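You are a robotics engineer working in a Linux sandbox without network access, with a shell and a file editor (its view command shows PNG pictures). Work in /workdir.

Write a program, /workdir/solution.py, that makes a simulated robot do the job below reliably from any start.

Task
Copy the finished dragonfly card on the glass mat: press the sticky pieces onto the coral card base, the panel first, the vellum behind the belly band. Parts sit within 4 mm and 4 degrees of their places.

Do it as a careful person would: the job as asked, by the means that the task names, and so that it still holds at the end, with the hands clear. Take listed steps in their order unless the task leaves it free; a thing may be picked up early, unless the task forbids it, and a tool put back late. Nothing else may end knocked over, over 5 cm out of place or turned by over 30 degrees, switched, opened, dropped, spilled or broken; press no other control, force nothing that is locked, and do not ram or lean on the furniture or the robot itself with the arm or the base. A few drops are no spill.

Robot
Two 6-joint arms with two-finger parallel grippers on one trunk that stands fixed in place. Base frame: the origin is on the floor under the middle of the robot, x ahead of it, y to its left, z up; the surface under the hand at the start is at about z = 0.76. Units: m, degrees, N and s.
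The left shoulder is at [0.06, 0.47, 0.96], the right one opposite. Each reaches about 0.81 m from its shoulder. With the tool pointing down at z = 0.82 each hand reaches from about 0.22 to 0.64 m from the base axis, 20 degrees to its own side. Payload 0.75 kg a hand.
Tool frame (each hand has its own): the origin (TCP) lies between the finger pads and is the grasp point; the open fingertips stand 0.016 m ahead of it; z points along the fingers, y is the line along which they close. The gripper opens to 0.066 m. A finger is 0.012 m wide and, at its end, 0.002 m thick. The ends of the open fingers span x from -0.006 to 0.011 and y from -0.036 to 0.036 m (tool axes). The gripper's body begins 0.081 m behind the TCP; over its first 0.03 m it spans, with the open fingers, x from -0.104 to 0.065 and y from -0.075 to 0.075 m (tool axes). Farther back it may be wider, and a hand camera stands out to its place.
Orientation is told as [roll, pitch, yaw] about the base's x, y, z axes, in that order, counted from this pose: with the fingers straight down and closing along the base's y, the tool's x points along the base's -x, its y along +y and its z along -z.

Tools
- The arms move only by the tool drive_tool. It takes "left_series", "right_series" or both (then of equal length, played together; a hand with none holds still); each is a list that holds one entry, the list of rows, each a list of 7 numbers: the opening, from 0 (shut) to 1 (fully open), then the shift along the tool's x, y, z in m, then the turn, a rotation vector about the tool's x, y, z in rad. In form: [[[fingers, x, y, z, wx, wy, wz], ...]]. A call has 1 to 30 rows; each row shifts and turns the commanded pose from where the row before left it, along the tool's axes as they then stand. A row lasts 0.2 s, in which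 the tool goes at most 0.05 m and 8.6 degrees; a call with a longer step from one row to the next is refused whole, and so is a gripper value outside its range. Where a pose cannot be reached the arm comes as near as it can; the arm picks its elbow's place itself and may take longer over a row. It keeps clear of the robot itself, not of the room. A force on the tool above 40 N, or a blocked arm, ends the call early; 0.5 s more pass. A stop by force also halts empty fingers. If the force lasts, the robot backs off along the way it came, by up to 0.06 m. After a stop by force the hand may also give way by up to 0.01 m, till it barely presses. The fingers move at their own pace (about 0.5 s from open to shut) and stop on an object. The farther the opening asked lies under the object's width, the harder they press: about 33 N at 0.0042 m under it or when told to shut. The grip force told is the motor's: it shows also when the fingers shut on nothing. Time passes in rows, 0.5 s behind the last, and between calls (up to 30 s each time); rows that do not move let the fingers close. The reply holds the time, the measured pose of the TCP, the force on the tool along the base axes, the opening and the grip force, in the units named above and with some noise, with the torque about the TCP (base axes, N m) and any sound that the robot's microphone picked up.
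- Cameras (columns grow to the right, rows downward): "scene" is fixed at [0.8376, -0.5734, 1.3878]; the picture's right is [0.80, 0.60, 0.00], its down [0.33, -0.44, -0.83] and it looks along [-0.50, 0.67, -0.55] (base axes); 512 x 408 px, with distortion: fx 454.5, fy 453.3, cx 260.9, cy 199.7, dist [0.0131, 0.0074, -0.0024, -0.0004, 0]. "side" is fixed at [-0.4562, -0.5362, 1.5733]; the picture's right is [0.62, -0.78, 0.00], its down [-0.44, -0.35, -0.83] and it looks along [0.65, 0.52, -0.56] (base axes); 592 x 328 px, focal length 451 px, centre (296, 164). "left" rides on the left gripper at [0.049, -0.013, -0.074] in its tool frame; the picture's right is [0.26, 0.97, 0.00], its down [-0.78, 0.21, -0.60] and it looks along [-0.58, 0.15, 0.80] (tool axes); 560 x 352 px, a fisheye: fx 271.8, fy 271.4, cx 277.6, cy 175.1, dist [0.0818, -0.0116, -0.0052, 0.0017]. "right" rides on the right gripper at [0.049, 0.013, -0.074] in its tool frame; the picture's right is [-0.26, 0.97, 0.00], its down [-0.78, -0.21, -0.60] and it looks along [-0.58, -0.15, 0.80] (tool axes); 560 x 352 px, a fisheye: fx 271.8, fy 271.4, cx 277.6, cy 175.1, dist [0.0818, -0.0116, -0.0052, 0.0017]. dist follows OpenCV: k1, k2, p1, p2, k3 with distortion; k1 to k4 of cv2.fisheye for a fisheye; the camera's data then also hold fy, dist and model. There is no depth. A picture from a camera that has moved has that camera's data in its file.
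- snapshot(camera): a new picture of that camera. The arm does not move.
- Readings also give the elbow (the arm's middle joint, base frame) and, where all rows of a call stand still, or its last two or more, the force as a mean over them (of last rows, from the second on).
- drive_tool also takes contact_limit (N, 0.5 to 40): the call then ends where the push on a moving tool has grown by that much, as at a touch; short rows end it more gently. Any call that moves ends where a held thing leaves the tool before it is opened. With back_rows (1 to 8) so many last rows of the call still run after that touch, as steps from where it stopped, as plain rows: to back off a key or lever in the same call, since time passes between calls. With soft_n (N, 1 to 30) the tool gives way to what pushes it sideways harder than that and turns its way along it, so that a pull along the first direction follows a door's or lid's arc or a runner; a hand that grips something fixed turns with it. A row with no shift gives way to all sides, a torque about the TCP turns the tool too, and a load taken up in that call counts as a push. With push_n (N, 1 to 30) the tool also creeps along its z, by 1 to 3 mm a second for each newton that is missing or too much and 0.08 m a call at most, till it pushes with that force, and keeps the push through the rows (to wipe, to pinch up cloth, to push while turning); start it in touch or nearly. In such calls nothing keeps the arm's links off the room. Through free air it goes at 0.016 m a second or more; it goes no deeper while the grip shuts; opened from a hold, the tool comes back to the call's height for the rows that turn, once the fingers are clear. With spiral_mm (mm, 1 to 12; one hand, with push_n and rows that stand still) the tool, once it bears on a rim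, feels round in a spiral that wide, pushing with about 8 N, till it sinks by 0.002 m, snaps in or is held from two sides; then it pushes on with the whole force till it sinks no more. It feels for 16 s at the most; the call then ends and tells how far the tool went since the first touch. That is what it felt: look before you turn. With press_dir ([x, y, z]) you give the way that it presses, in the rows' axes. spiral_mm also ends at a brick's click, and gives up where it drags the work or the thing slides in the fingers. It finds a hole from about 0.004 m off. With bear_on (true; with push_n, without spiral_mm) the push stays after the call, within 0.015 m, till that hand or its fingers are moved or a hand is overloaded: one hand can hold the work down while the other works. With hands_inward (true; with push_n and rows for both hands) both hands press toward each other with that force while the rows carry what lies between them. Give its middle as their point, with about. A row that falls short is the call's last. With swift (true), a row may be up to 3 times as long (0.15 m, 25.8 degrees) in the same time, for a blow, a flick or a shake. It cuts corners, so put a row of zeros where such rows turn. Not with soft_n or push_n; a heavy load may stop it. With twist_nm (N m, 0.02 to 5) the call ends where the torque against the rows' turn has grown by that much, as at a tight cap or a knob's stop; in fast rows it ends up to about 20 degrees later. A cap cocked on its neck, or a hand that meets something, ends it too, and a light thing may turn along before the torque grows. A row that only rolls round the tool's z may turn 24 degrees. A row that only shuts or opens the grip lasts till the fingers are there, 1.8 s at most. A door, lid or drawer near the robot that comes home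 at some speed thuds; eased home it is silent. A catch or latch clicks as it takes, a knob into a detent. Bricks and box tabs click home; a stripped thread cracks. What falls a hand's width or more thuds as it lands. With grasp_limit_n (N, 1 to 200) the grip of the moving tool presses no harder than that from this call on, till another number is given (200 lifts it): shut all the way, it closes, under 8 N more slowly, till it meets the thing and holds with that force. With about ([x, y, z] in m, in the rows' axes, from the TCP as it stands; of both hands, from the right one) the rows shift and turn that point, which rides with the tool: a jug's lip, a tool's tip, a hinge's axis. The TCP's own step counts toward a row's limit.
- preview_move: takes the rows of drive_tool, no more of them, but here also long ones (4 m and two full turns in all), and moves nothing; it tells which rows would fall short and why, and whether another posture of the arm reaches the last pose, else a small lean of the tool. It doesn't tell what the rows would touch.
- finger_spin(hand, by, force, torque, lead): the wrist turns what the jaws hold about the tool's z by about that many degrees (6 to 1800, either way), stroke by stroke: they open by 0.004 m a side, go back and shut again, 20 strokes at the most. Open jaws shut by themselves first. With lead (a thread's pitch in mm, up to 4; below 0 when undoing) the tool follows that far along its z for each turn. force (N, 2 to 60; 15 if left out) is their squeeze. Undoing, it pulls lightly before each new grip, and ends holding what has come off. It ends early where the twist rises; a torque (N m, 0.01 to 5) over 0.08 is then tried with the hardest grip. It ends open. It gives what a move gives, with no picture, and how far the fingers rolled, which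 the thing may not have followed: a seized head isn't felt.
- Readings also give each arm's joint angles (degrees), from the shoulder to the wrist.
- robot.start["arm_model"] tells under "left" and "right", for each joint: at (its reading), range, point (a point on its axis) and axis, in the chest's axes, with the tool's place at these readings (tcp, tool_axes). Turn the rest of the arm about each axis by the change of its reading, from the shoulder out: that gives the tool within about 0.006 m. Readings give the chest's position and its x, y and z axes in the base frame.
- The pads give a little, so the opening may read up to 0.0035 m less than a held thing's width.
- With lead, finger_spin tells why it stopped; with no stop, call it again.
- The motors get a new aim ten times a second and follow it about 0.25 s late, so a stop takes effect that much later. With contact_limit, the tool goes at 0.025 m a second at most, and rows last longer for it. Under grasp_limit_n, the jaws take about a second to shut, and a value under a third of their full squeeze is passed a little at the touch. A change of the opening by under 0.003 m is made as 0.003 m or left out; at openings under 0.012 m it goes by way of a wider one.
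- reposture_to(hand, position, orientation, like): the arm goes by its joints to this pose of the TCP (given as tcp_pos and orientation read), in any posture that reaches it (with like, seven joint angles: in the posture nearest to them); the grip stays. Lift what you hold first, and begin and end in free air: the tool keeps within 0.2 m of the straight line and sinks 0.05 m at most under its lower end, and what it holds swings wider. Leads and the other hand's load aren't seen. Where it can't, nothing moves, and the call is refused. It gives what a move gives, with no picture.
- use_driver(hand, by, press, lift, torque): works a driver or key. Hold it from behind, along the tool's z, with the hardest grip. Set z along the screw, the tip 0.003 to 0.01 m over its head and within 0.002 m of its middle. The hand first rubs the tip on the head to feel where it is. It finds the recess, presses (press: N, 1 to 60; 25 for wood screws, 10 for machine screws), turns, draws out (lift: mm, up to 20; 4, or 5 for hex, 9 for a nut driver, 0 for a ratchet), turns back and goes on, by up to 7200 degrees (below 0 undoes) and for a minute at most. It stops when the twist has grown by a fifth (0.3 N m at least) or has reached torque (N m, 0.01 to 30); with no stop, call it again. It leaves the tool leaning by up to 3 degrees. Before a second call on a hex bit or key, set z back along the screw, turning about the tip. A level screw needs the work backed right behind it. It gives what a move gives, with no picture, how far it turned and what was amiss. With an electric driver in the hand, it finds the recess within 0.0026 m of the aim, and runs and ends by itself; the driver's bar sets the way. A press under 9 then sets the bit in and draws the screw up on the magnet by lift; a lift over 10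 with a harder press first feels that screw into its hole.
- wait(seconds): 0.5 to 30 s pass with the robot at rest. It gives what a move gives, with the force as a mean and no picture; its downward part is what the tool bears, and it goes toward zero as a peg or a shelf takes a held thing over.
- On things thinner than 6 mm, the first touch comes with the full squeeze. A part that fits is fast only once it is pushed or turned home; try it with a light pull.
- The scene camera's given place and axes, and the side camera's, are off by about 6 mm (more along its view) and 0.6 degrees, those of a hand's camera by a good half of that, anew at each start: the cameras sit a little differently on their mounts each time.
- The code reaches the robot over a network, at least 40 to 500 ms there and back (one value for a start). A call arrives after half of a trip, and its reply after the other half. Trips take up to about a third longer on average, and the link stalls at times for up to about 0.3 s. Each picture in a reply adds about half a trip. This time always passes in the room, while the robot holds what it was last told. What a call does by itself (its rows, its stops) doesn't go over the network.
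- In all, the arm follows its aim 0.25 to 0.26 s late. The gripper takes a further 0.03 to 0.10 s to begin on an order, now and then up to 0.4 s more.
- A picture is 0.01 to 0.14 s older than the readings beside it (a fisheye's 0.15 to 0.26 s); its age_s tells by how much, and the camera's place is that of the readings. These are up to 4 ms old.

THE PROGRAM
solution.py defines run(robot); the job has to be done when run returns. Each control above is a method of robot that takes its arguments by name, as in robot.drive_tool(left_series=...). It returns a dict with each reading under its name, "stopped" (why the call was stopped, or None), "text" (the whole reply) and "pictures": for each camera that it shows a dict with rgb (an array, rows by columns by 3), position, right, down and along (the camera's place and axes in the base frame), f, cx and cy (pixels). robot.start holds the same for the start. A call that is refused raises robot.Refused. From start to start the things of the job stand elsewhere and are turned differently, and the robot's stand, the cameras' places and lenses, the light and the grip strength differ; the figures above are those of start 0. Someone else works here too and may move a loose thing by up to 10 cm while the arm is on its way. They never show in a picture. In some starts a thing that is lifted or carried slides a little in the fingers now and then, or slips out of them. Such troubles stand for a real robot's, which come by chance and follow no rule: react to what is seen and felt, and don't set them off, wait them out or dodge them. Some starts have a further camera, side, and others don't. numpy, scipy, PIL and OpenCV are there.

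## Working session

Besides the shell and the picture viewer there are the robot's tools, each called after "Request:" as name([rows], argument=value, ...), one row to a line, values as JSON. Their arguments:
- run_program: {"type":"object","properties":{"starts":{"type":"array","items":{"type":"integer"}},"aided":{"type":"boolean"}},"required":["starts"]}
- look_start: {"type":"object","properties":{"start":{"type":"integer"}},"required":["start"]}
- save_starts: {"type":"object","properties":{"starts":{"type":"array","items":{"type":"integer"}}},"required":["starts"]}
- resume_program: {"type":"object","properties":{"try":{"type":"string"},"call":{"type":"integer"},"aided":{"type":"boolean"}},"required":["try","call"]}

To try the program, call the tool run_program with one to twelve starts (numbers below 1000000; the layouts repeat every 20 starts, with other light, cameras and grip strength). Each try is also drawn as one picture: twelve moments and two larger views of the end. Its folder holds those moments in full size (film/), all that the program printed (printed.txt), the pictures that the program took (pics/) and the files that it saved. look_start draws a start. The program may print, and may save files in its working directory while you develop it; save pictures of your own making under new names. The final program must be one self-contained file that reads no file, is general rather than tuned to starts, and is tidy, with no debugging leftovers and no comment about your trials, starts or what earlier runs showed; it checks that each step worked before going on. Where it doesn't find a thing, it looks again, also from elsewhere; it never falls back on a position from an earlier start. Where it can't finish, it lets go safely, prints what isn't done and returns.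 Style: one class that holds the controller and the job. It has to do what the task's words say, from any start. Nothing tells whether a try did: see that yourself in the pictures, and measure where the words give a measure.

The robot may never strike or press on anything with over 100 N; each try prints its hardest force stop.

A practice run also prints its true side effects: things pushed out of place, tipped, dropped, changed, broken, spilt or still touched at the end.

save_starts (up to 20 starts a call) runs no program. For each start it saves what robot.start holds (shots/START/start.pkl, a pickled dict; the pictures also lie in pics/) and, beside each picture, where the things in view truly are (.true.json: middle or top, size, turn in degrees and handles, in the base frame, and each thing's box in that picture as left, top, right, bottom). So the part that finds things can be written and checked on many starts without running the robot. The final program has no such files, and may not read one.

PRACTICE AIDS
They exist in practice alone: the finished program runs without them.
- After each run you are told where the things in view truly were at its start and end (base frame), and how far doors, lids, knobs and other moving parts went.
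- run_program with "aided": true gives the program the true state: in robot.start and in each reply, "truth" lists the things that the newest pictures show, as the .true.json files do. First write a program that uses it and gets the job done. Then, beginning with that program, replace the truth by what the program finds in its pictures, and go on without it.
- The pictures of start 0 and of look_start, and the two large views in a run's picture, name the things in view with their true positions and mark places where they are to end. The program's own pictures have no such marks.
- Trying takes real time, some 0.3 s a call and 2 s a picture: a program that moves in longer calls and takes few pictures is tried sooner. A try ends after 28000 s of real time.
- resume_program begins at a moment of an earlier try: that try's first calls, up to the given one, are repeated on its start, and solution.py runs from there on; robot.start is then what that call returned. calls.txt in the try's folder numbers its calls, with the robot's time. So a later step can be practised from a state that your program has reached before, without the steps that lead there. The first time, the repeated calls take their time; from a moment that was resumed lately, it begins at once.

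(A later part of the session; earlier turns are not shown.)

```bash
cd /workdir; sed -n 420,966p job.py
```

```text
    def where(self, name):
        thing = self.things[name]
        return self.stance(thing.holder)[0] @ thing.pose if thing.holder else thing.pose

    def place_of(self, name):
        return self.where('card') @ self.things[name].place

    def over_card(self, name):
        return np.all(np.abs(inv(self.where('card')) @ self.where(name))[:2, 3] < self.things['card'].corners[0] + 12 * MM)

    def in_place(self, name, within):
        """Whether a part lies within so many millimetres and degrees of its place."""
        miss = step_of(inv(self.place_of(name)) @ self.where(name))
        return norm(miss[:2]) < within * MM and abs(miss[5]) < within * DEG

    def correct(self, change):
        for hand, arm in self.arms.items():
            arm.offsets = arm.offsets + change[self.slots[hand, 'joints']]
            arm.mount = arm.mount @ pose_of(change[self.slots[hand, 'camera']])
        for name, thing in self.things.items():
            thing.pose = thing.pose @ pose_of(change[self.slots[name]])

    # ---------------------------------------------------------------- seeing

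    def snap(self, hand):
        return self.make_view(hand, self.robot.snapshot(camera=hand)['pictures'][hand])

    def make_view(self, hand, picture):
        """A picture with the arms' readings, a mask of what the fingers leave clear, and its shadows lifted."""
        view = SimpleNamespace(hand=hand, lens=picture, rgb=picture['rgb'].astype(np.float32),
                               angles={h: self.angles(h) for h in HANDS}, opening=self.now[hand + '_gripper_width'])
        hidden = np.zeros(view.rgb.shape[:2], np.uint8)
        corners = np.array(FINGER_SHADOW) * MM + [0, view.opening / 2, 0]
        ring = np.linspace(corners, np.roll(corners, -1, axis=0), 8, axis=1).reshape(-1, 3)
        for side in ([1, 1, 1], [1, -1, 1]):
            pixels = self.project(view, carry(inv(self.arms[hand].mount), ring * side))
            cv2.fillPoly(hidden, [np.int32(pixels + 0.5)], 1)
        view.clear = np.float32(1 - cv2.dilate(hidden, np.ones((5, 5))))
        light, share = (cv2.GaussianBlur(image, (0, 0), 8) for image in (view.rgb.max(axis=2) * view.clear, view.clear))
        view.even = view.rgb * (150 / (light / (share + 1e-3) + 12))[..., None]
        self.loosen((hand, 'joints'), np.array([0.03, 0.03, 0.03, 0.1, 0.1, 0.1]) * DEG)
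        return view

    def without(self, view, *names):
        """The same view, with what these things cover left out."""
        clear = view.clear.copy()
        for thing in (self.things[name] for name in names):
            pixels = self.project(view, carry(inv(self.camera(view)) @ self.seen_at(view, thing), thing.points))
            cv2.fillPoly(clear, [np.int32(pixels + 0.5)], 0)
        return SimpleNamespace(**{**vars(view), 'clear': clear})

    def camera(self, view):
        return self.stance(view.hand, view.angles[view.hand])[0] @ self.arms[view.hand].mount

    def seen_at(self, view, thing):
        return self.stance(thing.holder, view.angles[thing.holder])[0] @ thing.pose if thing.holder else thing.pose

    @staticmethod
    def project(view, points):
        """Pixels of points that are given in the fisheye camera's frame."""
        lens = view.lens
        radius = norm(points[..., :2], axis=-1) + 1e-12
        angle = np.minimum(np.arctan2(radius, points[..., 2]), 1.3)
        scale = angle * np.polyval([*lens['dist'][::-1], 1], angle ** 2) / radius
        return points[..., :2] * scale[..., None] * [lens['f'], lens['fy']] + [lens['cx'], lens['cy']]

    @staticmethod
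    def sample(image, pixels):
        pixels = pixels.astype(np.float32)
        return cv2.remap(image, pixels[..., 0], pixels[..., 1], cv2.INTER_LINEAR)

    def find_edges(self, view, thing, reach):
        """Across each point of the outline, the steepest fall in the thing's colour within reach."""
        pose = inv(self.camera(view)) @ self.seen_at(view, thing)
        pixels, ahead, outward = (self.project(view, carry(pose, thing.points + 1e-4 * lead))
                                  for lead in (0, thing.tangents, thing.normals))
        ahead = unit(ahead - pixels)
        across = ahead[:, ::-1] * [-1, 1]
        across *= np.sign(np.sum(across * (outward - pixels), axis=1, keepdims=True))
        offsets = np.arange(-reach - 1.5, reach + 1.6, 0.5)
        probes = pixels[:, None] + offsets[:, None] * across[:, None]
        image = view.even @ thing.colour
        profile = sum(self.sample(image, probes + side * ahead[:, None]) for side in (-1, 0, 1)) / 3
        free = self.sample(view.clear, probes) > 0.99
        fall = np.where(free[:, :-4] & free[:, 4:], profile[:, :-4] - profile[:, 4:], np.nan)
        offsets = offsets[2:-2]
        best = np.nan_to_num(fall * np.exp(-0.5 * (offsets / (reach + 1)) ** 2))[:, 1:-1].argmax(axis=1) + 1
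        before, peak, after = (fall[np.arange(len(best)), best + i] for i in (-1, 0, 1))
        bulge = 2 * peak - before - after
        found = (peak > 4) & (bulge > 1e-3) & (np.abs(before - after) < 2 * bulge)
        if found.any():
            found &= peak > 0.25 * np.median(peak[found])
        miss = offsets[best][found] + 0.25 * (after - before)[found] / bulge[found]
        return SimpleNamespace(thing=thing, found=found, across=across[found], miss=miss,
                               pixels=pixels[found] + miss[:, None] * across[found],
                               in_view=np.isfinite(fall[:, len(offsets) // 2]))

    def edge_equations(self, view, edges):
        """How far the found edges lie from the expected ones, and how that hangs on each unknown."""
        camera, pose = self.camera(view), self.seen_at(view, edges.thing)
        points = carry(pose, edges.thing.points[edges.found])
        miss, *nudged = (np.sum((edges.pixels - self.project(view, carry(inv(camera), points + nudge)))
                                * edges.across, axis=1) for nudge in np.vstack([np.zeros(3), 1e-5 * np.eye(3)]))
        slope = (miss - np.array(nudged)).T / 1e-5

        def about(origin, axes):
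            return np.hstack([slope @ axes, np.cross(points - origin[:3, 3], slope) @ axes])

        rows = np.zeros((len(points), len(self.doubt)))
        rows[:, self.slots[edges.thing.name]] += about(pose, pose[:3, :3])
        rows[:, self.slots[view.hand, 'camera']] -= about(camera, camera[:3, :3])
        for hand, sign in ((view.hand, -1), (edges.thing.holder, 1)):
            if hand:
                tool, jacobian = self.stance(hand, view.angles[hand])
                rows[:, self.slots[hand, 'joints']] += sign * about(tool, np.eye(3)) @ jacobian
        return rows, miss

    def support(self, view, thing, whole):
        """The share of the visible outline that the picture bears out, along the worse of the thing's two axes.

        Unless the whole pose is asked for, an axis whose edges are out of sight is left out.
        """
        edges = self.find_edges(view, thing, 2)
        hits = np.zeros(len(thing.points))
        hits[edges.found] = np.abs(edges.miss) < 0.9
        seen, least = edges.in_view @ thing.sides, np.maximum(0.2 * thing.sides.sum(axis=0), 6)
        shares = hits @ thing.sides / np.maximum(seen, least)
        return shares[whole | (seen >= least)].min(initial=shares.max())

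    def fit(self, view, thing, reach=6, share=0.55, whole=False):
        """Fit hands and things to one outline (an iterated Kalman step); undone if the outline isn't there."""
        arms = [(arm, arm.offsets, arm.mount) for arm in self.arms.values()]
        poses = [(other, other.pose) for other in self.things.values()]
        total = np.zeros(len(self.doubt))
        for span in [r for r in (20, 13, 9, 6, 4, 3, 2, 2) if r <= reach]:
            edges = self.find_edges(view, thing, span)
            for _ in range(3):
                rows, miss = self.edge_equations(view, edges)
                pull = self.doubt @ (rows.T / (1 + (miss / (0.3 * span)) ** 2) / 0.8 ** 2)
                system = np.eye(len(total)) + pull @ rows
                change = np.linalg.solve(system, pull @ (miss + rows @ total)) - total
                self.correct(change)
                total += change
        if self.support(view, thing, whole) >= share:
            self.doubt = np.linalg.solve(system, self.doubt)
            self.doubt = (self.doubt + self.doubt.T) / 2
            return True
        for arm, offsets, mount in arms:
            arm.offsets, arm.mount = offsets, mount
        for other, pose in poses:
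            other.pose = pose
        return False

    def search(self, view, thing, plane, span, swing):
        """Slide and turn the outline over a plane; the pose at which the picture's edges suit it best."""
        radius = norm(thing.corners, axis=1).max()
        grain = np.clip(radius / 45, 0.6 * MM, 2 * MM)
        size = int(radius / grain) + 2
        xs, ys = (np.arange(-n, n + 1) * grain for n in (np.array(span) / grain).astype(int) + size)
        grid = carry(plane, np.stack([*np.meshgrid(xs, ys), np.zeros((len(ys), len(xs)))], axis=-1))
        pixels = self.project(view, carry(inv(self.camera(view)), grid))
        # The card is told from the panel, which is much like it, by the teal platform round it.
        image = np.minimum(view.even @ [1, -0.85, 0], 0) if thing.name == 'card' else view.even @ thing.colour
        image = cv2.GaussianBlur(self.sample(np.float32(image), pixels), (0, 0), 1.2)
        clear = np.uint8(self.sample(view.clear, pixels) > 0.99)
        slope = np.dstack(np.gradient(image)[::-1]) * cv2.erode(clear, np.ones((5, 5)))[..., None]
        slope /= norm(slope, axis=2, keepdims=True) + 3
        best = (-1, plane)
        for yaw in np.linspace(-swing, swing, 2 * int(swing * radius / grain / 2.5) + 3):
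            cells = np.round(carry(turn(z=yaw), thing.points) / grain).astype(int) + size
            stencil = np.zeros((2 * size + 1, 2 * size + 1, 2), np.float32)
            np.add.at(stencil, (cells[:, 1], cells[:, 0]), -carry(turn(z=yaw), thing.normals)[:, :2] / len(cells))
            _, score, _, (column, row) = cv2.minMaxLoc(cv2.matchTemplate(np.float32(slope), stencil, cv2.TM_CCORR))
            if score > best[0]:
                best = (score, plane @ shift(xs[column + size], ys[row + size]) @ turn(z=yaw))
        return best[1]

    def discover(self, view, name, plane, span, swing, doubt, reach=6):
        """Search a plane for a thing and fit it there; what was known of it stays if it isn't found."""
        thing = self.things[name]
        known = thing.pose, self.doubt.copy()
        pose = self.search(view, thing, plane, span, swing)
        self.put(name, inv(self.stance(thing.holder)[0]) @ pose if thing.holder else pose, doubt, thing.holder)
        if self.fit(view, thing, reach, 0.65, whole=True):
            return True
        thing.pose, self.doubt = known
        return False

    def align_camera(self, view):
        """Find how the hand's camera sits by the outline of the hand's own fingers before something bright."""
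        arm, points, tangents, normals = self.arms[view.hand], [], [], []
        for side in ([1, 1, 1], [1, -1, 1]):
            for start, end in np.array(FINGER_EDGES) * MM:
                line = np.linspace(start, end, int(norm(end - start) / (2.2 * MM)) + 4)
                points.append((line + [0, view.opening / 2, 0]) * side)
                tangents.append(np.tile(unit(end - start), (len(line), 1)) * side)
                normals.append(unit(line - np.array(FINGER_MIDDLE) * MM) * side)
        fingers = SimpleNamespace(name='fingers', colour=np.float32([-1, 0, 0]), points=np.vstack(points),
                                  tangents=np.vstack(tangents), normals=np.vstack(normals),
                                  pose=np.eye(4), holder=view.hand)
        fingers.sides = np.repeat(np.eye(2), len(fingers.points) // 2, axis=0)
        bare = SimpleNamespace(**{**vars(view), 'even': view.rgb, 'clear': np.ones_like(view.clear)})
        image = cv2.GaussianBlur(np.log(view.rgb.max(axis=2) + 10), (0, 0), 1.5)
        steps = np.arange(-10, 10.1, 1) * MM
        shifts = np.stack(np.meshgrid(steps, steps, steps[::2]), axis=-1).reshape(-1, 1, 3)
        inside, outside = (self.sample(image, self.project(view, carry(inv(arm.mount), fingers.points + lead) - shifts))
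                           for lead in (-1.5 * MM * fingers.normals, 1.5 * MM * fingers.normals))
        mount, arm.mount = arm.mount, arm.mount @ shift(*shifts[np.tanh(2 * (outside - inside)).sum(axis=1).argmax(), 0])
        arm.aligned = self.fit(bare, fingers, 9, 0.55, whole=True)
        if not arm.aligned:
            arm.mount = mount
        return arm.aligned

    # ---------------------------------------------------------------- finding things

    def held(self):
        return [name for name, thing in self.things.items() if thing.holder]

    def lookouts(self, hand, y):
        """Views from above, beginning at this place across the table, each with the spot that it looks at."""
        side = 1 if hand == 'left' else -1
        for x, aside in ((0.39, 0), (0.39, 0.1), (0.39, -0.1), (0.45, 0.03), (0.33, -0.03), (0.39, 0.2), (0.39, -0.2)):
            spot = x, side * np.clip(side * y + aside, -0.12, 0.5)
            self.cross(hand, level(spot[0], spot[1] + side * 0.03, LOOKOUT) @ leaning(hand))
            yield self.without(self.snap(hand), *self.held()), spot

    def survey(self, hand, name, y, height, *apart):
        """Find one of the big flat things anew."""
        for view, spot in self.lookouts(hand, y):
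            if self.discover(self.without(view, *apart), name, level(*spot, height), (0.18, 0.12), 35 * DEG,
                             spread(10, 0.1, 0.05, 3), 13):
                if self.arms[hand].aligned:
                    return
                self.cross(hand, shift(z=45 * MM) @ self.where(name) @ leaning(hand))
                if self.align_camera(self.snap(hand)):
                    return self.survey(hand, name, self.where(name)[1, 3], height, *apart)
        raise RuntimeError(f'the {name} is not to be seen')

    def find_card(self):
        self.survey('right', 'card', self.where('card')[1, 3], CARD_TOP)

    def find_board(self):
        self.survey('right', 'board', self.where('card')[1, 3] - 0.24, BOARD_TOP)

    def see_card(self, view, reach=6):
        """The card has a little play on its platform, so it is fitted anew in each view of it."""
        self.loosen('card', spread(0.7, 0, 0, 0.2))
        return self.fit(self.without(view, *self.held()), self.things['card'], reach)

    def see(self, view, name):
        """Fit a part that lies where it is expected, or near by."""
        thing = self.things[name]
        self.loosen(name, spread(1.5, 0.3, 0.3, 1.5))
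        return (self.fit(view, thing, 6, 0.7, whole=True)
                or self.discover(view, name, thing.pose, (0.03, 0.03), 40 * DEG, spread(2, 1.5, 2, 3)))

    def look_at(self, name):
        """Look at a topper from close by, and at the card too if it lies there."""
< truncated lines 259-265 >
...       self.find_card()
            self.put(name, self.where('card') @ on_card, spread(2, 1, 1, 2))
            raise InterruptedError('the card was not where it had been')
        return self.see(view, name)

    def look_at_seat(self, name):
        self.put(name, self.where('board') @ self.things[name].seat, spread(1.5, 0.3, 0.1, 1.5))
        return self.look_at(name)

    def find_topper(self, name):
        """Look where it was last, then on its post wherever the board now stands, then all over the table."""
        thing = self.things[name]
        if self.look_at_seat(name) if thing.taken_at is None else self.look_at(name):
            return
        last = thing.pose
        self.find_board()
        if self.look_at_seat(name):
            return
        for view, spot in self.lookouts('right', last[1, 3]):
            for height in (CARD_TOP + PANEL_THICKNESS, (TABLE + BOARD_TOP) / 2):
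                if self.discover(view, name, level(*spot, height + thing.thickness), (0.12, 0.14), np.pi,
                                 spread(3, 4, 3, 4)) and self.look_at(name):
                    return
        raise RuntimeError(f'the {name} is not to be seen')

    # ---------------------------------------------------------------- the panel

    @staticmethod
    def under_edge(panel, raised, pitch, opening, depth, hinge=PANEL_WIDTH):
        """The left hand with its lower finger under the panel's left edge, which is raised about a hinge line."""
        edge = panel @ shift(x=hinge * (1 - np.cos(raised)) - PANEL_WIDTH / 2, z=hinge * np.sin(raised) - PANEL_THICKNESS)
        return edge @ turn(z=-90 * DEG) @ turn(x=-90 * DEG - pitch) @ shift(-PAD_MIDDLE, -opening / 2, depth)

    @staticmethod
    def tipped(panel, raised, hinge=PANEL_WIDTH):
        line = shift(x=hinge - PANEL_WIDTH / 2, z=-PANEL_THICKNESS)
        return panel @ line @ turn(y=raised) @ inv(line)

    def see_panel(self, reach):
        view = self.snap('left')
        if not self.fit(view, self.things['panel'], reach):
            raise InterruptedError('the panel was not where it had been')
        if reach > 9:
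            self.see_card(self.without(view, 'panel'), reach)
        return self.where('panel')

    def pick_panel(self):
        """Slip a finger under the edge that juts out from its board, tip the panel up and pinch it."""
        opening, depth, hinge = 24 * MM, 10 * MM, PANEL_WIDTH - PANEL_OVERHANG
        self.open_wide('left')
        self.survey('left', 'panel', self.where('card')[1, 3] + 0.21, PANEL_TOP, 'card')
        self.line('left', self.where('panel') @ shift(0.06, 0, 0.14) @ leaning('left'))
        panel = self.see_panel(13)
        self.glide('left', self.inverse('left', shift(0, 0.02, 0.07) @ self.under_edge(panel, 0, 40 * DEG, opening, depth)))
        panel = self.see_panel(9)
        self.set_grip('left', opening)
        self.line('left', self.under_edge(panel, 0, PANEL_TILT, opening - 10 * MM, -12 * MM))
        panel = self.see_panel(6)
        self.settle('left', self.under_edge(panel, 0, PANEL_TILT, opening - 6 * MM, -8 * MM))
        self.settle('left', self.under_edge(panel, 0, PANEL_TILT, opening - 4 * MM, depth))
        self.trace('left', [self.under_edge(panel, part * 18 * DEG, PANEL_TILT, opening, depth, hinge) for part in eased(9)])
        self.pinch_panel(self.under_edge(panel, PANEL_TILT, PANEL_TILT, PANEL_THICKNESS, depth, hinge),
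                         self.tipped(panel, PANEL_TILT, hinge), 30 * MM)
        self.things['panel'].taken_at = self.stance('left')[0]

    def pinch_panel(self, pinch, panel, height):
        if self.set_grip('left', 0, 5) < 1 * MM:
            raise InterruptedError('the fingers missed the panel')
        self.put('panel', inv(pinch) @ panel, spread(3, 0.5, 1, 2), 'left')
        self.line('left', shift(z=height) @ pinch, 6 * MM)
        self.set_grip('left', 0, 15)

    def watch_panel(self):
        """See card and panel with the right hand's camera, which waits beside the card."""
        view = self.snap('right')
        self.loosen('panel', spread(1, 0.2, 0.3, 1))
        if not (self.fit(view, self.things['panel'], 9 if self.held() else 4)
                or self.discover(view, 'panel', self.where('panel'), (0.03, 0.03), 25 * DEG, spread(3, 1, 2, 3))):
            raise InterruptedError('the panel was not seen over the card')
        if not self.see_card(self.without(view, 'panel'), 4):
            raise InterruptedError('the card was not where it had been')

    def lay_panel(self, within):
        """Set its right edge on the card and let it down on the lower finger; take it up again if it sits amiss."""
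        panel, opening, pitch = self.things['panel'], 20 * MM, 50 * DEG
        panel.colour = np.float32([0.3, -1, 0])

        def hovering(height):
            return shift(z=height) @ self.tipped(self.place_of('panel'), PANEL_TILT) @ inv(panel.pose)

        self.line('right', self.where('card') @ shift(0.09, 0, 0.14) @ leaning('right', 52 * DEG))
        if not self.see_card(self.without(self.snap('right'), 'panel'), 9):
            self.line('left', shift(z=panel.taken_at[2, 3] - self.stance('left')[0][2, 3]) @ self.stance('left')[0])
            self.line('left', panel.taken_at)
            self.find_card()
            return
        self.line('left', hovering(max(8 * MM, self.stance('left')[0][2, 3] - hovering(0)[2, 3])))
        self.line('left', hovering(8 * MM))
        for _ in range(2):
            self.watch_panel()
            self.settle('left', hovering(5 * MM))
        self.alight('left', hovering(0))
        finger = carry(inv(panel.pose), np.array([PAD_MIDDLE, 0, 0]))
        flat, depth = self.place_of('panel') @ shift(y=finger[1]), finger[0] + PANEL_WIDTH / 2
        low = np.arcsin((depth * np.sin(pitch) + 2 * MM) / PANEL_WIDTH)
        way = [self.under_edge(flat, PANEL_TILT + (low - PANEL_TILT) * part, PANEL_TILT + (pitch - PANEL_TILT) * part,
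                               opening, depth) for part in np.r_[0, eased(16)]]
        self.set_grip('left', opening)
        self.put('panel', self.tipped(self.place_of('panel'), low), spread(2, 0.5, 0.4, 2))
        self.trace('left', way)
        self.watch_panel()
        if not self.in_place('panel', within):
            miss = levelled(self.where('panel')) @ inv(levelled(self.tipped(self.place_of('panel'), low)))
            self.trace('left', way[::-1])
            self.pinch_panel(self.under_edge(flat, PANEL_TILT, PANEL_TILT, PANEL_THICKNESS, depth),
                             miss @ self.tipped(self.place_of('panel'), PANEL_TILT), 8 * MM)
            return
        self.set_grip('right', 0, GRIP_FORCE)
        self.touch(levelled(self.where('panel') @ shift(x=52 * MM)), 35 * DEG)
        with self.bearing_down('right', 2):
            self.line('left', shift(y=depth + 6 * MM) @ self.stance('left')[0], 2 * MM)
        self.put('panel', self.place_of('panel'), spread(2, 0.1, 0.05, 2))
        self.line('left', shift(0, 0.02, 0.08) @ self.stance('left')[0])
        self.park('left')

    def attach_panel(self, within):
        panel = self.things['panel']
        if panel.seated:
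            if not panel.holder:
                self.pick_panel()
            self.lay_panel(within - 0.5)
            panel.seated = bool(panel.holder)
            return False
        self.look_at('panel')
        self.press('panel')
        return self.look_at('panel') and self.in_place('panel', 4)

    # ---------------------------------------------------------------- the toppers

    def raised(self, name, pose, height, slant):
        """A hand's pose raised by so much; with a limp strip it goes aslant, so that the free end stays put."""
        along = levelled(self.where(name))[:3, 0] * (self.things[name].droop > 0)
        return shift(*-slant * height * along) @ shift(z=height) @ pose

    def pick(self, name):
        """Take a topper by two edges, leaning the hand so that it also suits the topper's place."""
        thing = self.things[name]

        def grip_at(pose, lean, depth=0.0):
            return levelled(pose) @ thing.grip @ shift(z=-depth) @ leaning('right', lean)

        def strain(lean):
            goals = [grip_at(pose, lean) for pose in (thing.pose, self.place_of(name))]
            return sum(norm(gap(self.nearest('right', goal), goal)[3:]) for goal in goals) + abs(lean - 30 * DEG) / 10

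        lean = min(np.radians([22, 26, 30, 33, 36]), key=strain)
        on_post = not self.over_card(name) and thing.pose[2, 3] > BOARD_TOP + POST - 4 * MM
        self.set_grip('right', thing.width + (16 if on_post else 10) * MM)
        self.line('right', grip_at(thing.pose, lean, -12 * MM), 8 * MM)
        if not self.fit(self.snap('right'), thing):
            raise InterruptedError(f'the {name} was not where it had been')
        self.alight('right', grip_at(thing.pose, lean, thing.depth if on_post else thing.thickness + 0.5 * MM))
        if abs(self.set_grip('right', 0, GRIP_FORCE) - thing.width) > 2.5 * MM:
            raise InterruptedError(f'the fingers missed the {name}')
        # The jaws centre and square what they take, so only the rest of the hand's miss is kept.
        miss = step_of(inv(levelled(thing.pose) @ thing.grip) @ self.stance('right')[0] @ inv(leaning('right', lean)))
        thing.taken_at = self.stance('right')[0]
        self.put(name, inv(thing.grip @ pose_of(miss * [1, 0, 1, 1, 1, 0]) @ leaning('right', lean)),
                 spread(1, 0.5, 1.5, 1.5), 'right')
        if thing.droop:
            # The glue lets go of the post only to a slow peel.
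            self.trace('right', [self.raised(name, thing.taken_at, z, 0.35) for z in np.linspace(0, 12 * MM, 36)])
        self.line('right', self.raised(name, thing.taken_at, 22 * MM + thing.droop + thing.depth / 2, 0.35), 3 * MM)

    def release_pose(self, name):
        """The hand over a held topper's place, with topper and fingertips just clear of the card."""
        thing, place = self.things[name], self.place_of(name)
        pose = self.nearest('right', place @ inv(thing.pose))
        pose = shift(*gap(pose @ thing.pose, place)[:2]) @ pose
        tips = carry(pose, np.outer([-1, 1], [0, thing.width / 2 + 5 * MM, 0]))
        lowest = min(tips[:, 2].min() - 0.7 * MM, carry(pose @ thing.pose, thing.points)[:, 2].min() - thing.thickness)
        return shift(z=place[2, 3] - thing.thickness + 0.8 * MM - lowest) @ pose

    def lay(self, name):
        thing = self.things[name]
        for height, pace in ((13 * MM + thing.droop, 12 * MM), (0, 3 * MM)):
            self.line('right', self.raised(name, shift(z=9 * MM) @ self.release_pose(name), height, 0.6), pace)
            view = self.snap('right')
            if not self.see_card(view):
                self.find_card()
                raise InterruptedError('the card was not where it had been')
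            if not thing.droop:
                self.loosen(name, spread(1, 0.3, 1, 1))
                self.fit(view, thing, 6)
        self.alight('right', self.release_pose(name))
        self.let_go(name)

    def let_go(self, name):
        thing = self.things[name]
        pose = levelled(self.where(name))
        self.put(name, shift(z=self.place_of(name)[2, 3] - pose[2, 3]) @ pose, spread(1.5, 0.5, 1, 1.5))
        self.set_grip('right', thing.width + 8 * MM, GRIP_FORCE)
        self.rise('right', 15 * MM)

    def touch(self, spot, lean=30 * DEG):
        goal = spot @ leaning('right', lean)
        if self.stance('right')[0][2, 3] < goal[2, 3] + 6 * MM:
            self.rise('right', 10 * MM)
        self.line('right', shift(z=12 * MM) @ goal)
        self.alight('right', shift(z=1 * MM) @ goal)

    def press(self, name):
        """Press with the shut fingertips, which must come to bear at the height of the part's top."""
        self.set_grip('right', 0, GRIP_FORCE)
        for spot in self.things[name].spots:
            spot = levelled(self.where(name) @ spot)
            self.touch(spot)
            with self.bearing_down('right', PRESS_FORCE):
                self.now = self.robot.wait(seconds=1.5)
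                sunk = spot[2, 3] - self.stance('right')[0][2, 3]
            if sunk > 3.5 * MM:
                raise InterruptedError(f'the fingertips did not bear on the {name}')

    def attach_topper(self, name, within):
        """Do the next thing that this topper needs; true once it is pressed on and seen in its place."""
        if not self.things[name].holder:
            self.find_topper(name)
            if self.in_place(name, within):
                self.press(name)
                return self.look_at(name) and self.in_place(name, max(within, 3))
            self.pick(name)
        self.lay(name)
        return False

    # ---------------------------------------------------------------- the job

    def park(self, hand):
        y = self.where('card')[1, 3] + (0.28 if hand == 'left' else -0.2)
        self.line(hand, shift(z=0.04) @ self.stance(hand)[0])
        self.glide(hand, self.inverse(hand, level(0.38, y, LOOKOUT + 0.03) @ leaning(hand)))

    def recover(self):
        """After a step that went wrong: note what has left the fingers, and draw empty hands back."""
        for name in self.held():
            thing = self.things[name]
            if self.now[thing.holder + '_gripper_width'] < max(thing.width - 3 * MM, 0.5 * MM):
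                pose = levelled(self.where(name))
                self.put(name, shift(z=CARD_TOP + thing.thickness - pose[2, 3]) @ pose, spread(3, 5, 2, 3))
        if 'right' not in [self.things[name].holder for name in self.held()]:
            self.set_grip('right', self.now['right_gripper_width'] + 8 * MM, GRIP_FORCE)
            self.rise('right', 25 * MM)

    def attach(self, name):
        for attempt in range(TRIES):
            within = min(2 + 0.3 * max(0, attempt - 1), 3.5)
            try:
                if self.attach_panel(within) if name == 'panel' else self.attach_topper(name, within):
                    return
            except InterruptedError as trouble:
                print(f'Working on the {name}: {trouble}.')
                self.recover()
        raise RuntimeError(f'the {name} could not be brought to its place')

    def work(self):
        to_do = list(PARTS)
        try:
            self.reposture('left', level(0.38, 0.3, LOOKOUT + 0.03) @ leaning('left'))
            self.reposture('right', level(0.39, -0.03, LOOKOUT) @ leaning('right'))
            self.find_card()
            while to_do:
                if to_do[0] == 'vellum':
                    self.find_board()
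                self.attach(to_do[0])
                to_do.pop(0)
        except (RuntimeError, InterruptedError, self.robot.Refused) as trouble:
            print(f'Stopped: {trouble}. Not done: {", ".join(to_do)}.')
        else:
            print('The card is finished.')
        self.park('right')


def run(robot):
    CardMaker(robot).work()
```

```bash
cd /workdir; cat spy.py; cat rep.py; cat t20.py; cat sheet.py; cat lib.py; ls; ls runs | tail -30
```

```text
# ======== development wrapper ========
import pickle, copy, traceback, glob, sys
np.set_printoptions(precision=2, suppress=True, linewidth=200)
TN={'card':'coral card base','board':'topper board','panel':'embossed coral panel','vellum':'vellum strip','band':'pearled belly band','label':'sentiment label','butterfly':'die-cut butterfly','small dragonfly':'small dragonfly','large dragonfly':'large dragonfly'}
def show(T): return np.r_[T[:3,3]*1e3,Rotation.from_matrix(T[:3,:3]).as_euler('xyz',degrees=True)]
def mmdeg(g): return np.r_[g[:3]/MM,g[3:]/DEG]
def fmt(v,p=1): return '['+' '.join(f'{x:.{p}f}' for x in v)+']'
def overlay(m,view,things,k=1.5):
    im=cv2.resize(view.lens['rgb'],None,fx=k,fy=k,interpolation=cv2.INTER_CUBIC)
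    for t in things:
        t=m.things[t] if isinstance(t,str) else t
        for u in m.project(view,carry(inv(m.camera(view))@m.seen_at(view,t),t.points)):
            cv2.circle(im,tuple(int(round(v*k+(k-1)/2)) for v in u),1,(0,255,0),-1)
    return im
def state(m): return dict(arms=copy.deepcopy({h:{k:v for k,v in vars(a).items() if k in('aim','grip','slack','slack_doubt','offsets','mount','aligned')} for h,a in m.arms.items()}),
    things=copy.deepcopy({n:{k:v for k,v in vars(t).items() if k not in('points','tangents','normals','corners','spots','seat','grip','place','name','width','depth','droop','thickness')} for n,t in m.things.items()}),doubt=m.doubt.astype(np.float64))
class Spy:
    def __init__(s,robot): s.r=robot; s.start=robot.start; s.Refused=robot.Refused; s.log=[('start',{},robot.start,None)]; s.m=None; s.truth={}; s.notes=[]; s.note(robot.start)
    def note(s,r):
        for t in r.get('truth') or []:
            o=s.truth.get(t['name']); s.truth[t['name']]=t
            if o and t['name'] in('topper board','card platform','panel board') and norm(np.subtract(o['centre'],t['centre']))>.004: s.say('TRUTH MOVED',t['name'],o['centre'],o['yaw'],t['centre'],t['yaw'],loud=True)
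    def say(s,*a,loud=False):
        line=f'{len(s.log)-1} '+' '.join(str(x) for x in a); s.notes.append(line)
        if loud: print(line)
    def tr(s,n):
        t=s.truth.get(TN[n]); return t and f"T{t['centre']} {t['yaw']} t{t['tilt']}"
    def __getattr__(s,n):
        def call(**kw):
            r=getattr(s.r,n)(**kw)
            st=state(s.m) if s.m else None
            if st and n!='snapshot' and len(s.log)%1: st['doubt']=None
            s.log.append((n,kw,r,st)); s.note(r)
            if r.get('stopped'): s.say('STOPPED',r['stopped'])
            return r
        return call
    def dump(s):
        pickle.dump(s.log,open('log.pkl','wb')); open('notes.txt','w').write('\n'.join(s.notes)+'\n')
class Dev(CardMaker):
    keep=True
    def say(m,*a,**k): m.robot.say(*a,**k)
    def support(m,view,thing,whole):
        m.last=super().support(view,thing,whole); m.shot=overlay(m,view,[thing]) if m.keep else None; m.lastpose=m.seen_at(view,thing); return m.last
    def fit(m,view,thing,*a,**k):
        before=m.seen_at(view,thing); ok=super().fit(view,thing,*a,**k); n=thing.name
        m.say('  fit',view.hand[0],n,'ok' if ok else 'FAIL','%.2f'%m.last,fmt(show(m.lastpose)),'d',fmt(mmdeg(step_of(inv(before)@m.lastpose))),m.robot.tr(n) if n in TN else '')
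        if m.keep: cv2.imwrite('o%03d_%s%s.jpg'%(len(m.robot.log)-1,n[:5].strip(),'' if ok else '_FAIL'),m.shot[...,::-1])
        return ok
    def alight(m,h,goal):
        i=len(m.robot.log); super().alight(h,goal); m.say('  alight',len(m.robot.log)-i,fmt(mmdeg(gap(goal,m.stance(h)[0]))))
    def in_place(m,n,within):
        ok=super().in_place(n,within); m.say(' in_place',n,ok,fmt(mmdeg(step_of(inv(m.place_of(n))@m.where(n))))); return ok
    def set_grip(m,h,o,*a,**k):
        w=super().set_grip(h,o,*a,**k); m.say('  grip',h[0],'%.1f'%(o/MM),'->',w,m.now[h+'_grasp_force']); return w
    @contextmanager
    def bearing_down(m,h,F):
        T=m.stance(h)[0]
        with super().bearing_down(h,F):
            yield
            m.say('  bear',F,fmt(mmdeg(gap(T,m.stance(h)[0]))),'z %.1f'%((m.stance(h)[0][2,3]-m.where('card')[2,3])/MM),m.now.get(h+'_mean force'))
    def recover(m):
        m.say('RECOVER',sys.exc_info()[1]); super().recover()
for _n in ('attach','peel','pick','lay','press','find_topper','survey','pick_panel','lay_panel','park'):
    def _w(n):
        def f(m,*a,**k): m.say(n,*[x for x in a if isinstance(x,str)],'t=%.0f'%m.now['time_s']); return getattr(CardMaker,n)(m,*a,**k)
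        return f
    if hasattr(CardMaker,_n): setattr(Dev,_n,_w(_n))
def load(run):
    d=sorted(glob.glob(f'/workdir/runs/{run}*'))[0]; L=pickle.load(open(d+'/log.pkl','rb'))
    spy=Spy(SimpleNamespace(start=L[0][2],Refused=KeyError)); m=Dev(spy); m.keep=False; spy.m=m; return L,m
def restore(m,L,i,j=None):
    m.now=[r for n,k,r,s in L[:i+1] if 'left_tcp_pos' in r][-1]; st=copy.deepcopy(L[i if j is None else j][3])
    for h,a in m.arms.items(): vars(a).update(st['arms'][h])
    for n,t in st['things'].items(): vars(m.things[n]).update(t)
    m.doubt=st['doubt']
    if L[i][0]=='snapshot' and L[i][1]['camera'] in HANDS:
        h=L[i][1]['camera']; return m.make_view(h,L[i][2]['pictures'][h])
def snaps(L): return [i for i,l in enumerate(L) if l[0]=='snapshot']
def resume(robot,run,i):
    L,m=load(run); spy=Spy(robot); spy.m=m; m.robot=spy; m.keep=True; restore(m,L,i+1 if i+1<len(L) else i); spy.log=L[:i+1]
    for h,a in m.arms.items(): a.aim,a.grip=L[i][3]['arms'][h]['aim'],L[i][3]['arms'][h]['grip']
    for l in L[:i+1]: spy.note(l[2])
    if 'left_tcp_pos' in robot.start: m.now=robot.start
    else: m.now=[r for n,k,r,s in L[:i+1] if 'left_tcp_pos' in r][-1]
    return spy,m
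def run(robot):
    spy=Spy(robot); m=Dev(spy); spy.m=m
    try: m.work()
    finally: spy.dump(); print(len(spy.log),'calls',m.now['time_s'],'s')
import sys
def edit(path,*pairs):
    s=open(path).read()
    for a,b in zip(pairs[::2],pairs[1::2]):
        assert s.count(a)==1,(s.count(a),a)
        s=s.replace(a,b)
    open(path,'w').write(s)
exec(open('job.py').read()); exec(open('spy.py').read())
L,m=load(sys.argv[1]); a,b=int(sys.argv[2]),int(sys.argv[3]); names=sys.argv[4:]; h='left' if 'panel' in names[:1] else 'right'
for i,(n,kw,r,st) in enumerate(L):
    if i<a or i>b: continue
    t={x['name']:x for x in r.get('truth') or []}
    s=' '.join(str((t[TN[k]]['centre'],t[TN[k]]['yaw'],t[TN[k]]['tilt'],t[TN[k]]['foot_top_z'])) if TN[k] in t else '-' for k in names)
    if 'right_tcp_pos' in r and st:
        restore(m,L,i); print(i,n[:5],len(kw.get(h+'_series',[[]])[0]),fmt(m.stance(h)[0][:3,3]*1e3),r[h+'_gripper_width'],r[h+'_grasp_force'],s)
    else: print(i,n[:5],s)
import sys,glob,cv2,lib
run=sys.argv[1]; k=float(sys.argv[2]); n=int(sys.argv[3]); pats=sys.argv[4:] or ['o*']
fs=[f for p in pats for f in sorted(glob.glob(f'runs/{run}*/{p}.png')+glob.glob(f'runs/{run}*/{p}.jpg'))]
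ims=[lib.lab(cv2.resize(cv2.imread(f)[...,::-1],None,fx=k,fy=k,interpolation=cv2.INTER_AREA),f.split('/')[1].replace('start','s')+' '+f.split('/')[-1][:-4]) for f in fs]
lib.save('v/a.png',lib.tile(ims,n)); print(len(fs))
import numpy as np, cv2, pickle, json, glob
def camR(p): return np.array([p['right'],p['down'],p['along']],float)
def proj_cam(p,X):
    X=np.asarray(X,float)
    z=X[...,2]
    fy=p.get('fy',p['f']); d=p.get('dist')
    if p.get('model')=='fisheye':
        r=np.hypot(X[...,0],X[...,1])+1e-12
        th=np.arctan2(r,z); t2=th*th
        td=th*(1+t2*(d[0]+t2*(d[1]+t2*(d[2]+t2*d[3]))))
        x=X[...,0]/r*td; y=X[...,1]/r*td
    else:
        x=X[...,0]/z; y=X[...,1]/z
        if d is not None:
            r2=x*x+y*y; k=1+r2*(d[0]+r2*(d[1]+r2*d[4]))
            x,y=x*k+2*d[2]*x*y+d[3]*(r2+2*x*x), y*k+d[2]*(r2+2*y*y)+2*d[3]*x*y
    return np.stack([p['f']*x+p['cx'],fy*y+p['cy']],-1)
def proj(p,W): return proj_cam(p,(np.asarray(W,float)-np.asarray(p['position']))@camR(p).T)
def rect(p,c,yaw,w,h,res,z):
    # picture: right = local -y , up = local +x  (as seen by the robot), yaw = turn of local x
    nx,ny=int(w/res),int(h/res)
    u,v=np.meshgrid((np.arange(nx)-nx/2+.5)*res,(np.arange(ny)-ny/2+.5)*res)
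    lx,ly=-v,-u
    a=np.radians(yaw)
    W=np.stack([c[0]+lx*np.cos(a)-ly*np.sin(a),c[1]+lx*np.sin(a)+ly*np.cos(a),np.full_like(u,z)],-1)
    q=proj(p,W).astype(np.float32)
    return cv2.remap(p['rgb'],q[...,0],q[...,1],cv2.INTER_CUBIC)
def start(s): return pickle.load(open(f'/workdir/shots/{s}/start.pkl','rb'))
def truth(s):
    T={}
    for f in glob.glob(f'/workdir/shots/{s}/pics/*.true.json'):
        for t in json.load(open(f))['things']: T[t['name']]=t
    return T
def save(n,im): cv2.imwrite(n,np.ascontiguousarray(im[...,::-1]) if im.ndim==3 else im)
def tile(ims,n):
    h=max(i.shape[0] for i in ims); w=max(i.shape[1] for i in ims)
    ims=[np.pad(i if i.ndim==3 else np.dstack([i]*3),((0,h-i.shape[0]),(0,w-i.shape[1]),(0,0))) for i in ims]
    while len(ims)%n: ims.append(np.zeros_like(ims[0]))
    return np.vstack([np.hstack(ims[i:i+n]) for i in range(0,len(ims),n)])
def pics(run):
    L=pickle.load(open(glob.glob(f'/workdir/runs/{run}*/log.pkl')[0],'rb'))
    return [(t,list(r['pictures'].values())[0]) for t,c,r in L if r['pictures']]
def up(im,k): return cv2.resize(im,None,fx=k,fy=k,interpolation=cv2.INTER_CUBIC)
def lab(im,t):
    im=np.ascontiguousarray(im); cv2.putText(im,str(t),(5,20),0,.6,(255,255,0),2); return im
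def plot(series,w=900,h=260,lab_=''):
    im=np.full((h,w,3),255,np.uint8); al=np.concatenate([np.asarray(s,float) for s in series]); lo,hi=al.min(),al.max()+1e-9
    cols=[(200,0,0),(0,0,220),(0,150,0),(200,120,0),(150,0,150),(0,0,0)]
    st=10**np.floor(np.log10((hi-lo)/2)); st*=.5 if (hi-lo)/st<5 else 1
    for v in np.arange(np.ceil(lo/st)*st,hi,st):
        y=int(h-10-(v-lo)/(hi-lo)*(h-20)); cv2.line(im,(0,y),(w,y),(220,220,220)); cv2.putText(im,'%g'%round(v,6),(0,y),0,.35,(0,0,0))
    for s,c in zip(series,cols):
        P=np.c_[np.linspace(30,w-5,len(s)),h-10-(np.asarray(s)-lo)/(hi-lo)*(h-20)].astype(np.int32)
        cv2.polylines(im,[P],False,c,1,cv2.LINE_AA)
        for p in P: cv2.circle(im,tuple(map(int,p)),2,c,-1)
    cv2.putText(im,lab_,(w//2,15),0,.5,(0,0,0)); return im
core.py
counter
dev.py
dev_head.py
dump.py
dump2.py
e1.py
e10.py
e11.py
e12.py
e13.py
e14.py
e15.py
e16.py
e17.py
e18.py
e19.py
e2.py
e20.py
e21.py
e22.py
e23.py
e24.py
e25.py
e26.py
e27.py
e28.py
e29.py
e3.py
e30.py
e31.py
e32.py
e33.py
e34.py
e35.py
e4.py
e5.py
e6.py
e7.py
e8.py
e9.py
fit.py
job.py
job_v1.py
kin.py
lay.py
lib.py
m0.py
pics
rep.py
runs
sheet.py
shots
solution.py
spy.py
start0
t1.py
t10.py
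t11.py
t12.py
t13.py
t14.py
t15.py
t16.py
t17.py
t18.py
t19.py
t2.py
t20.py
t21.py
t22.py
t23.py
t24.py
t3.py
t30.py
t31.py
t4.py
t5.py
t6.py
t7.py
t8.py
t9.py
v
036_start10
036_start18
036_start4
036_start7
036_start8
037_start0
037_start7
038_start0
039_start0
040_start0
041_start0
041_start1
041_start8
042_start0
042_start1
042_start18
042_start8
043_start18
044_start18
045_start18
046_start1
047_start18
048_start0
048_start1
048_start10
048_start18
048_start4
048_start8
049_start18
049_start38
```

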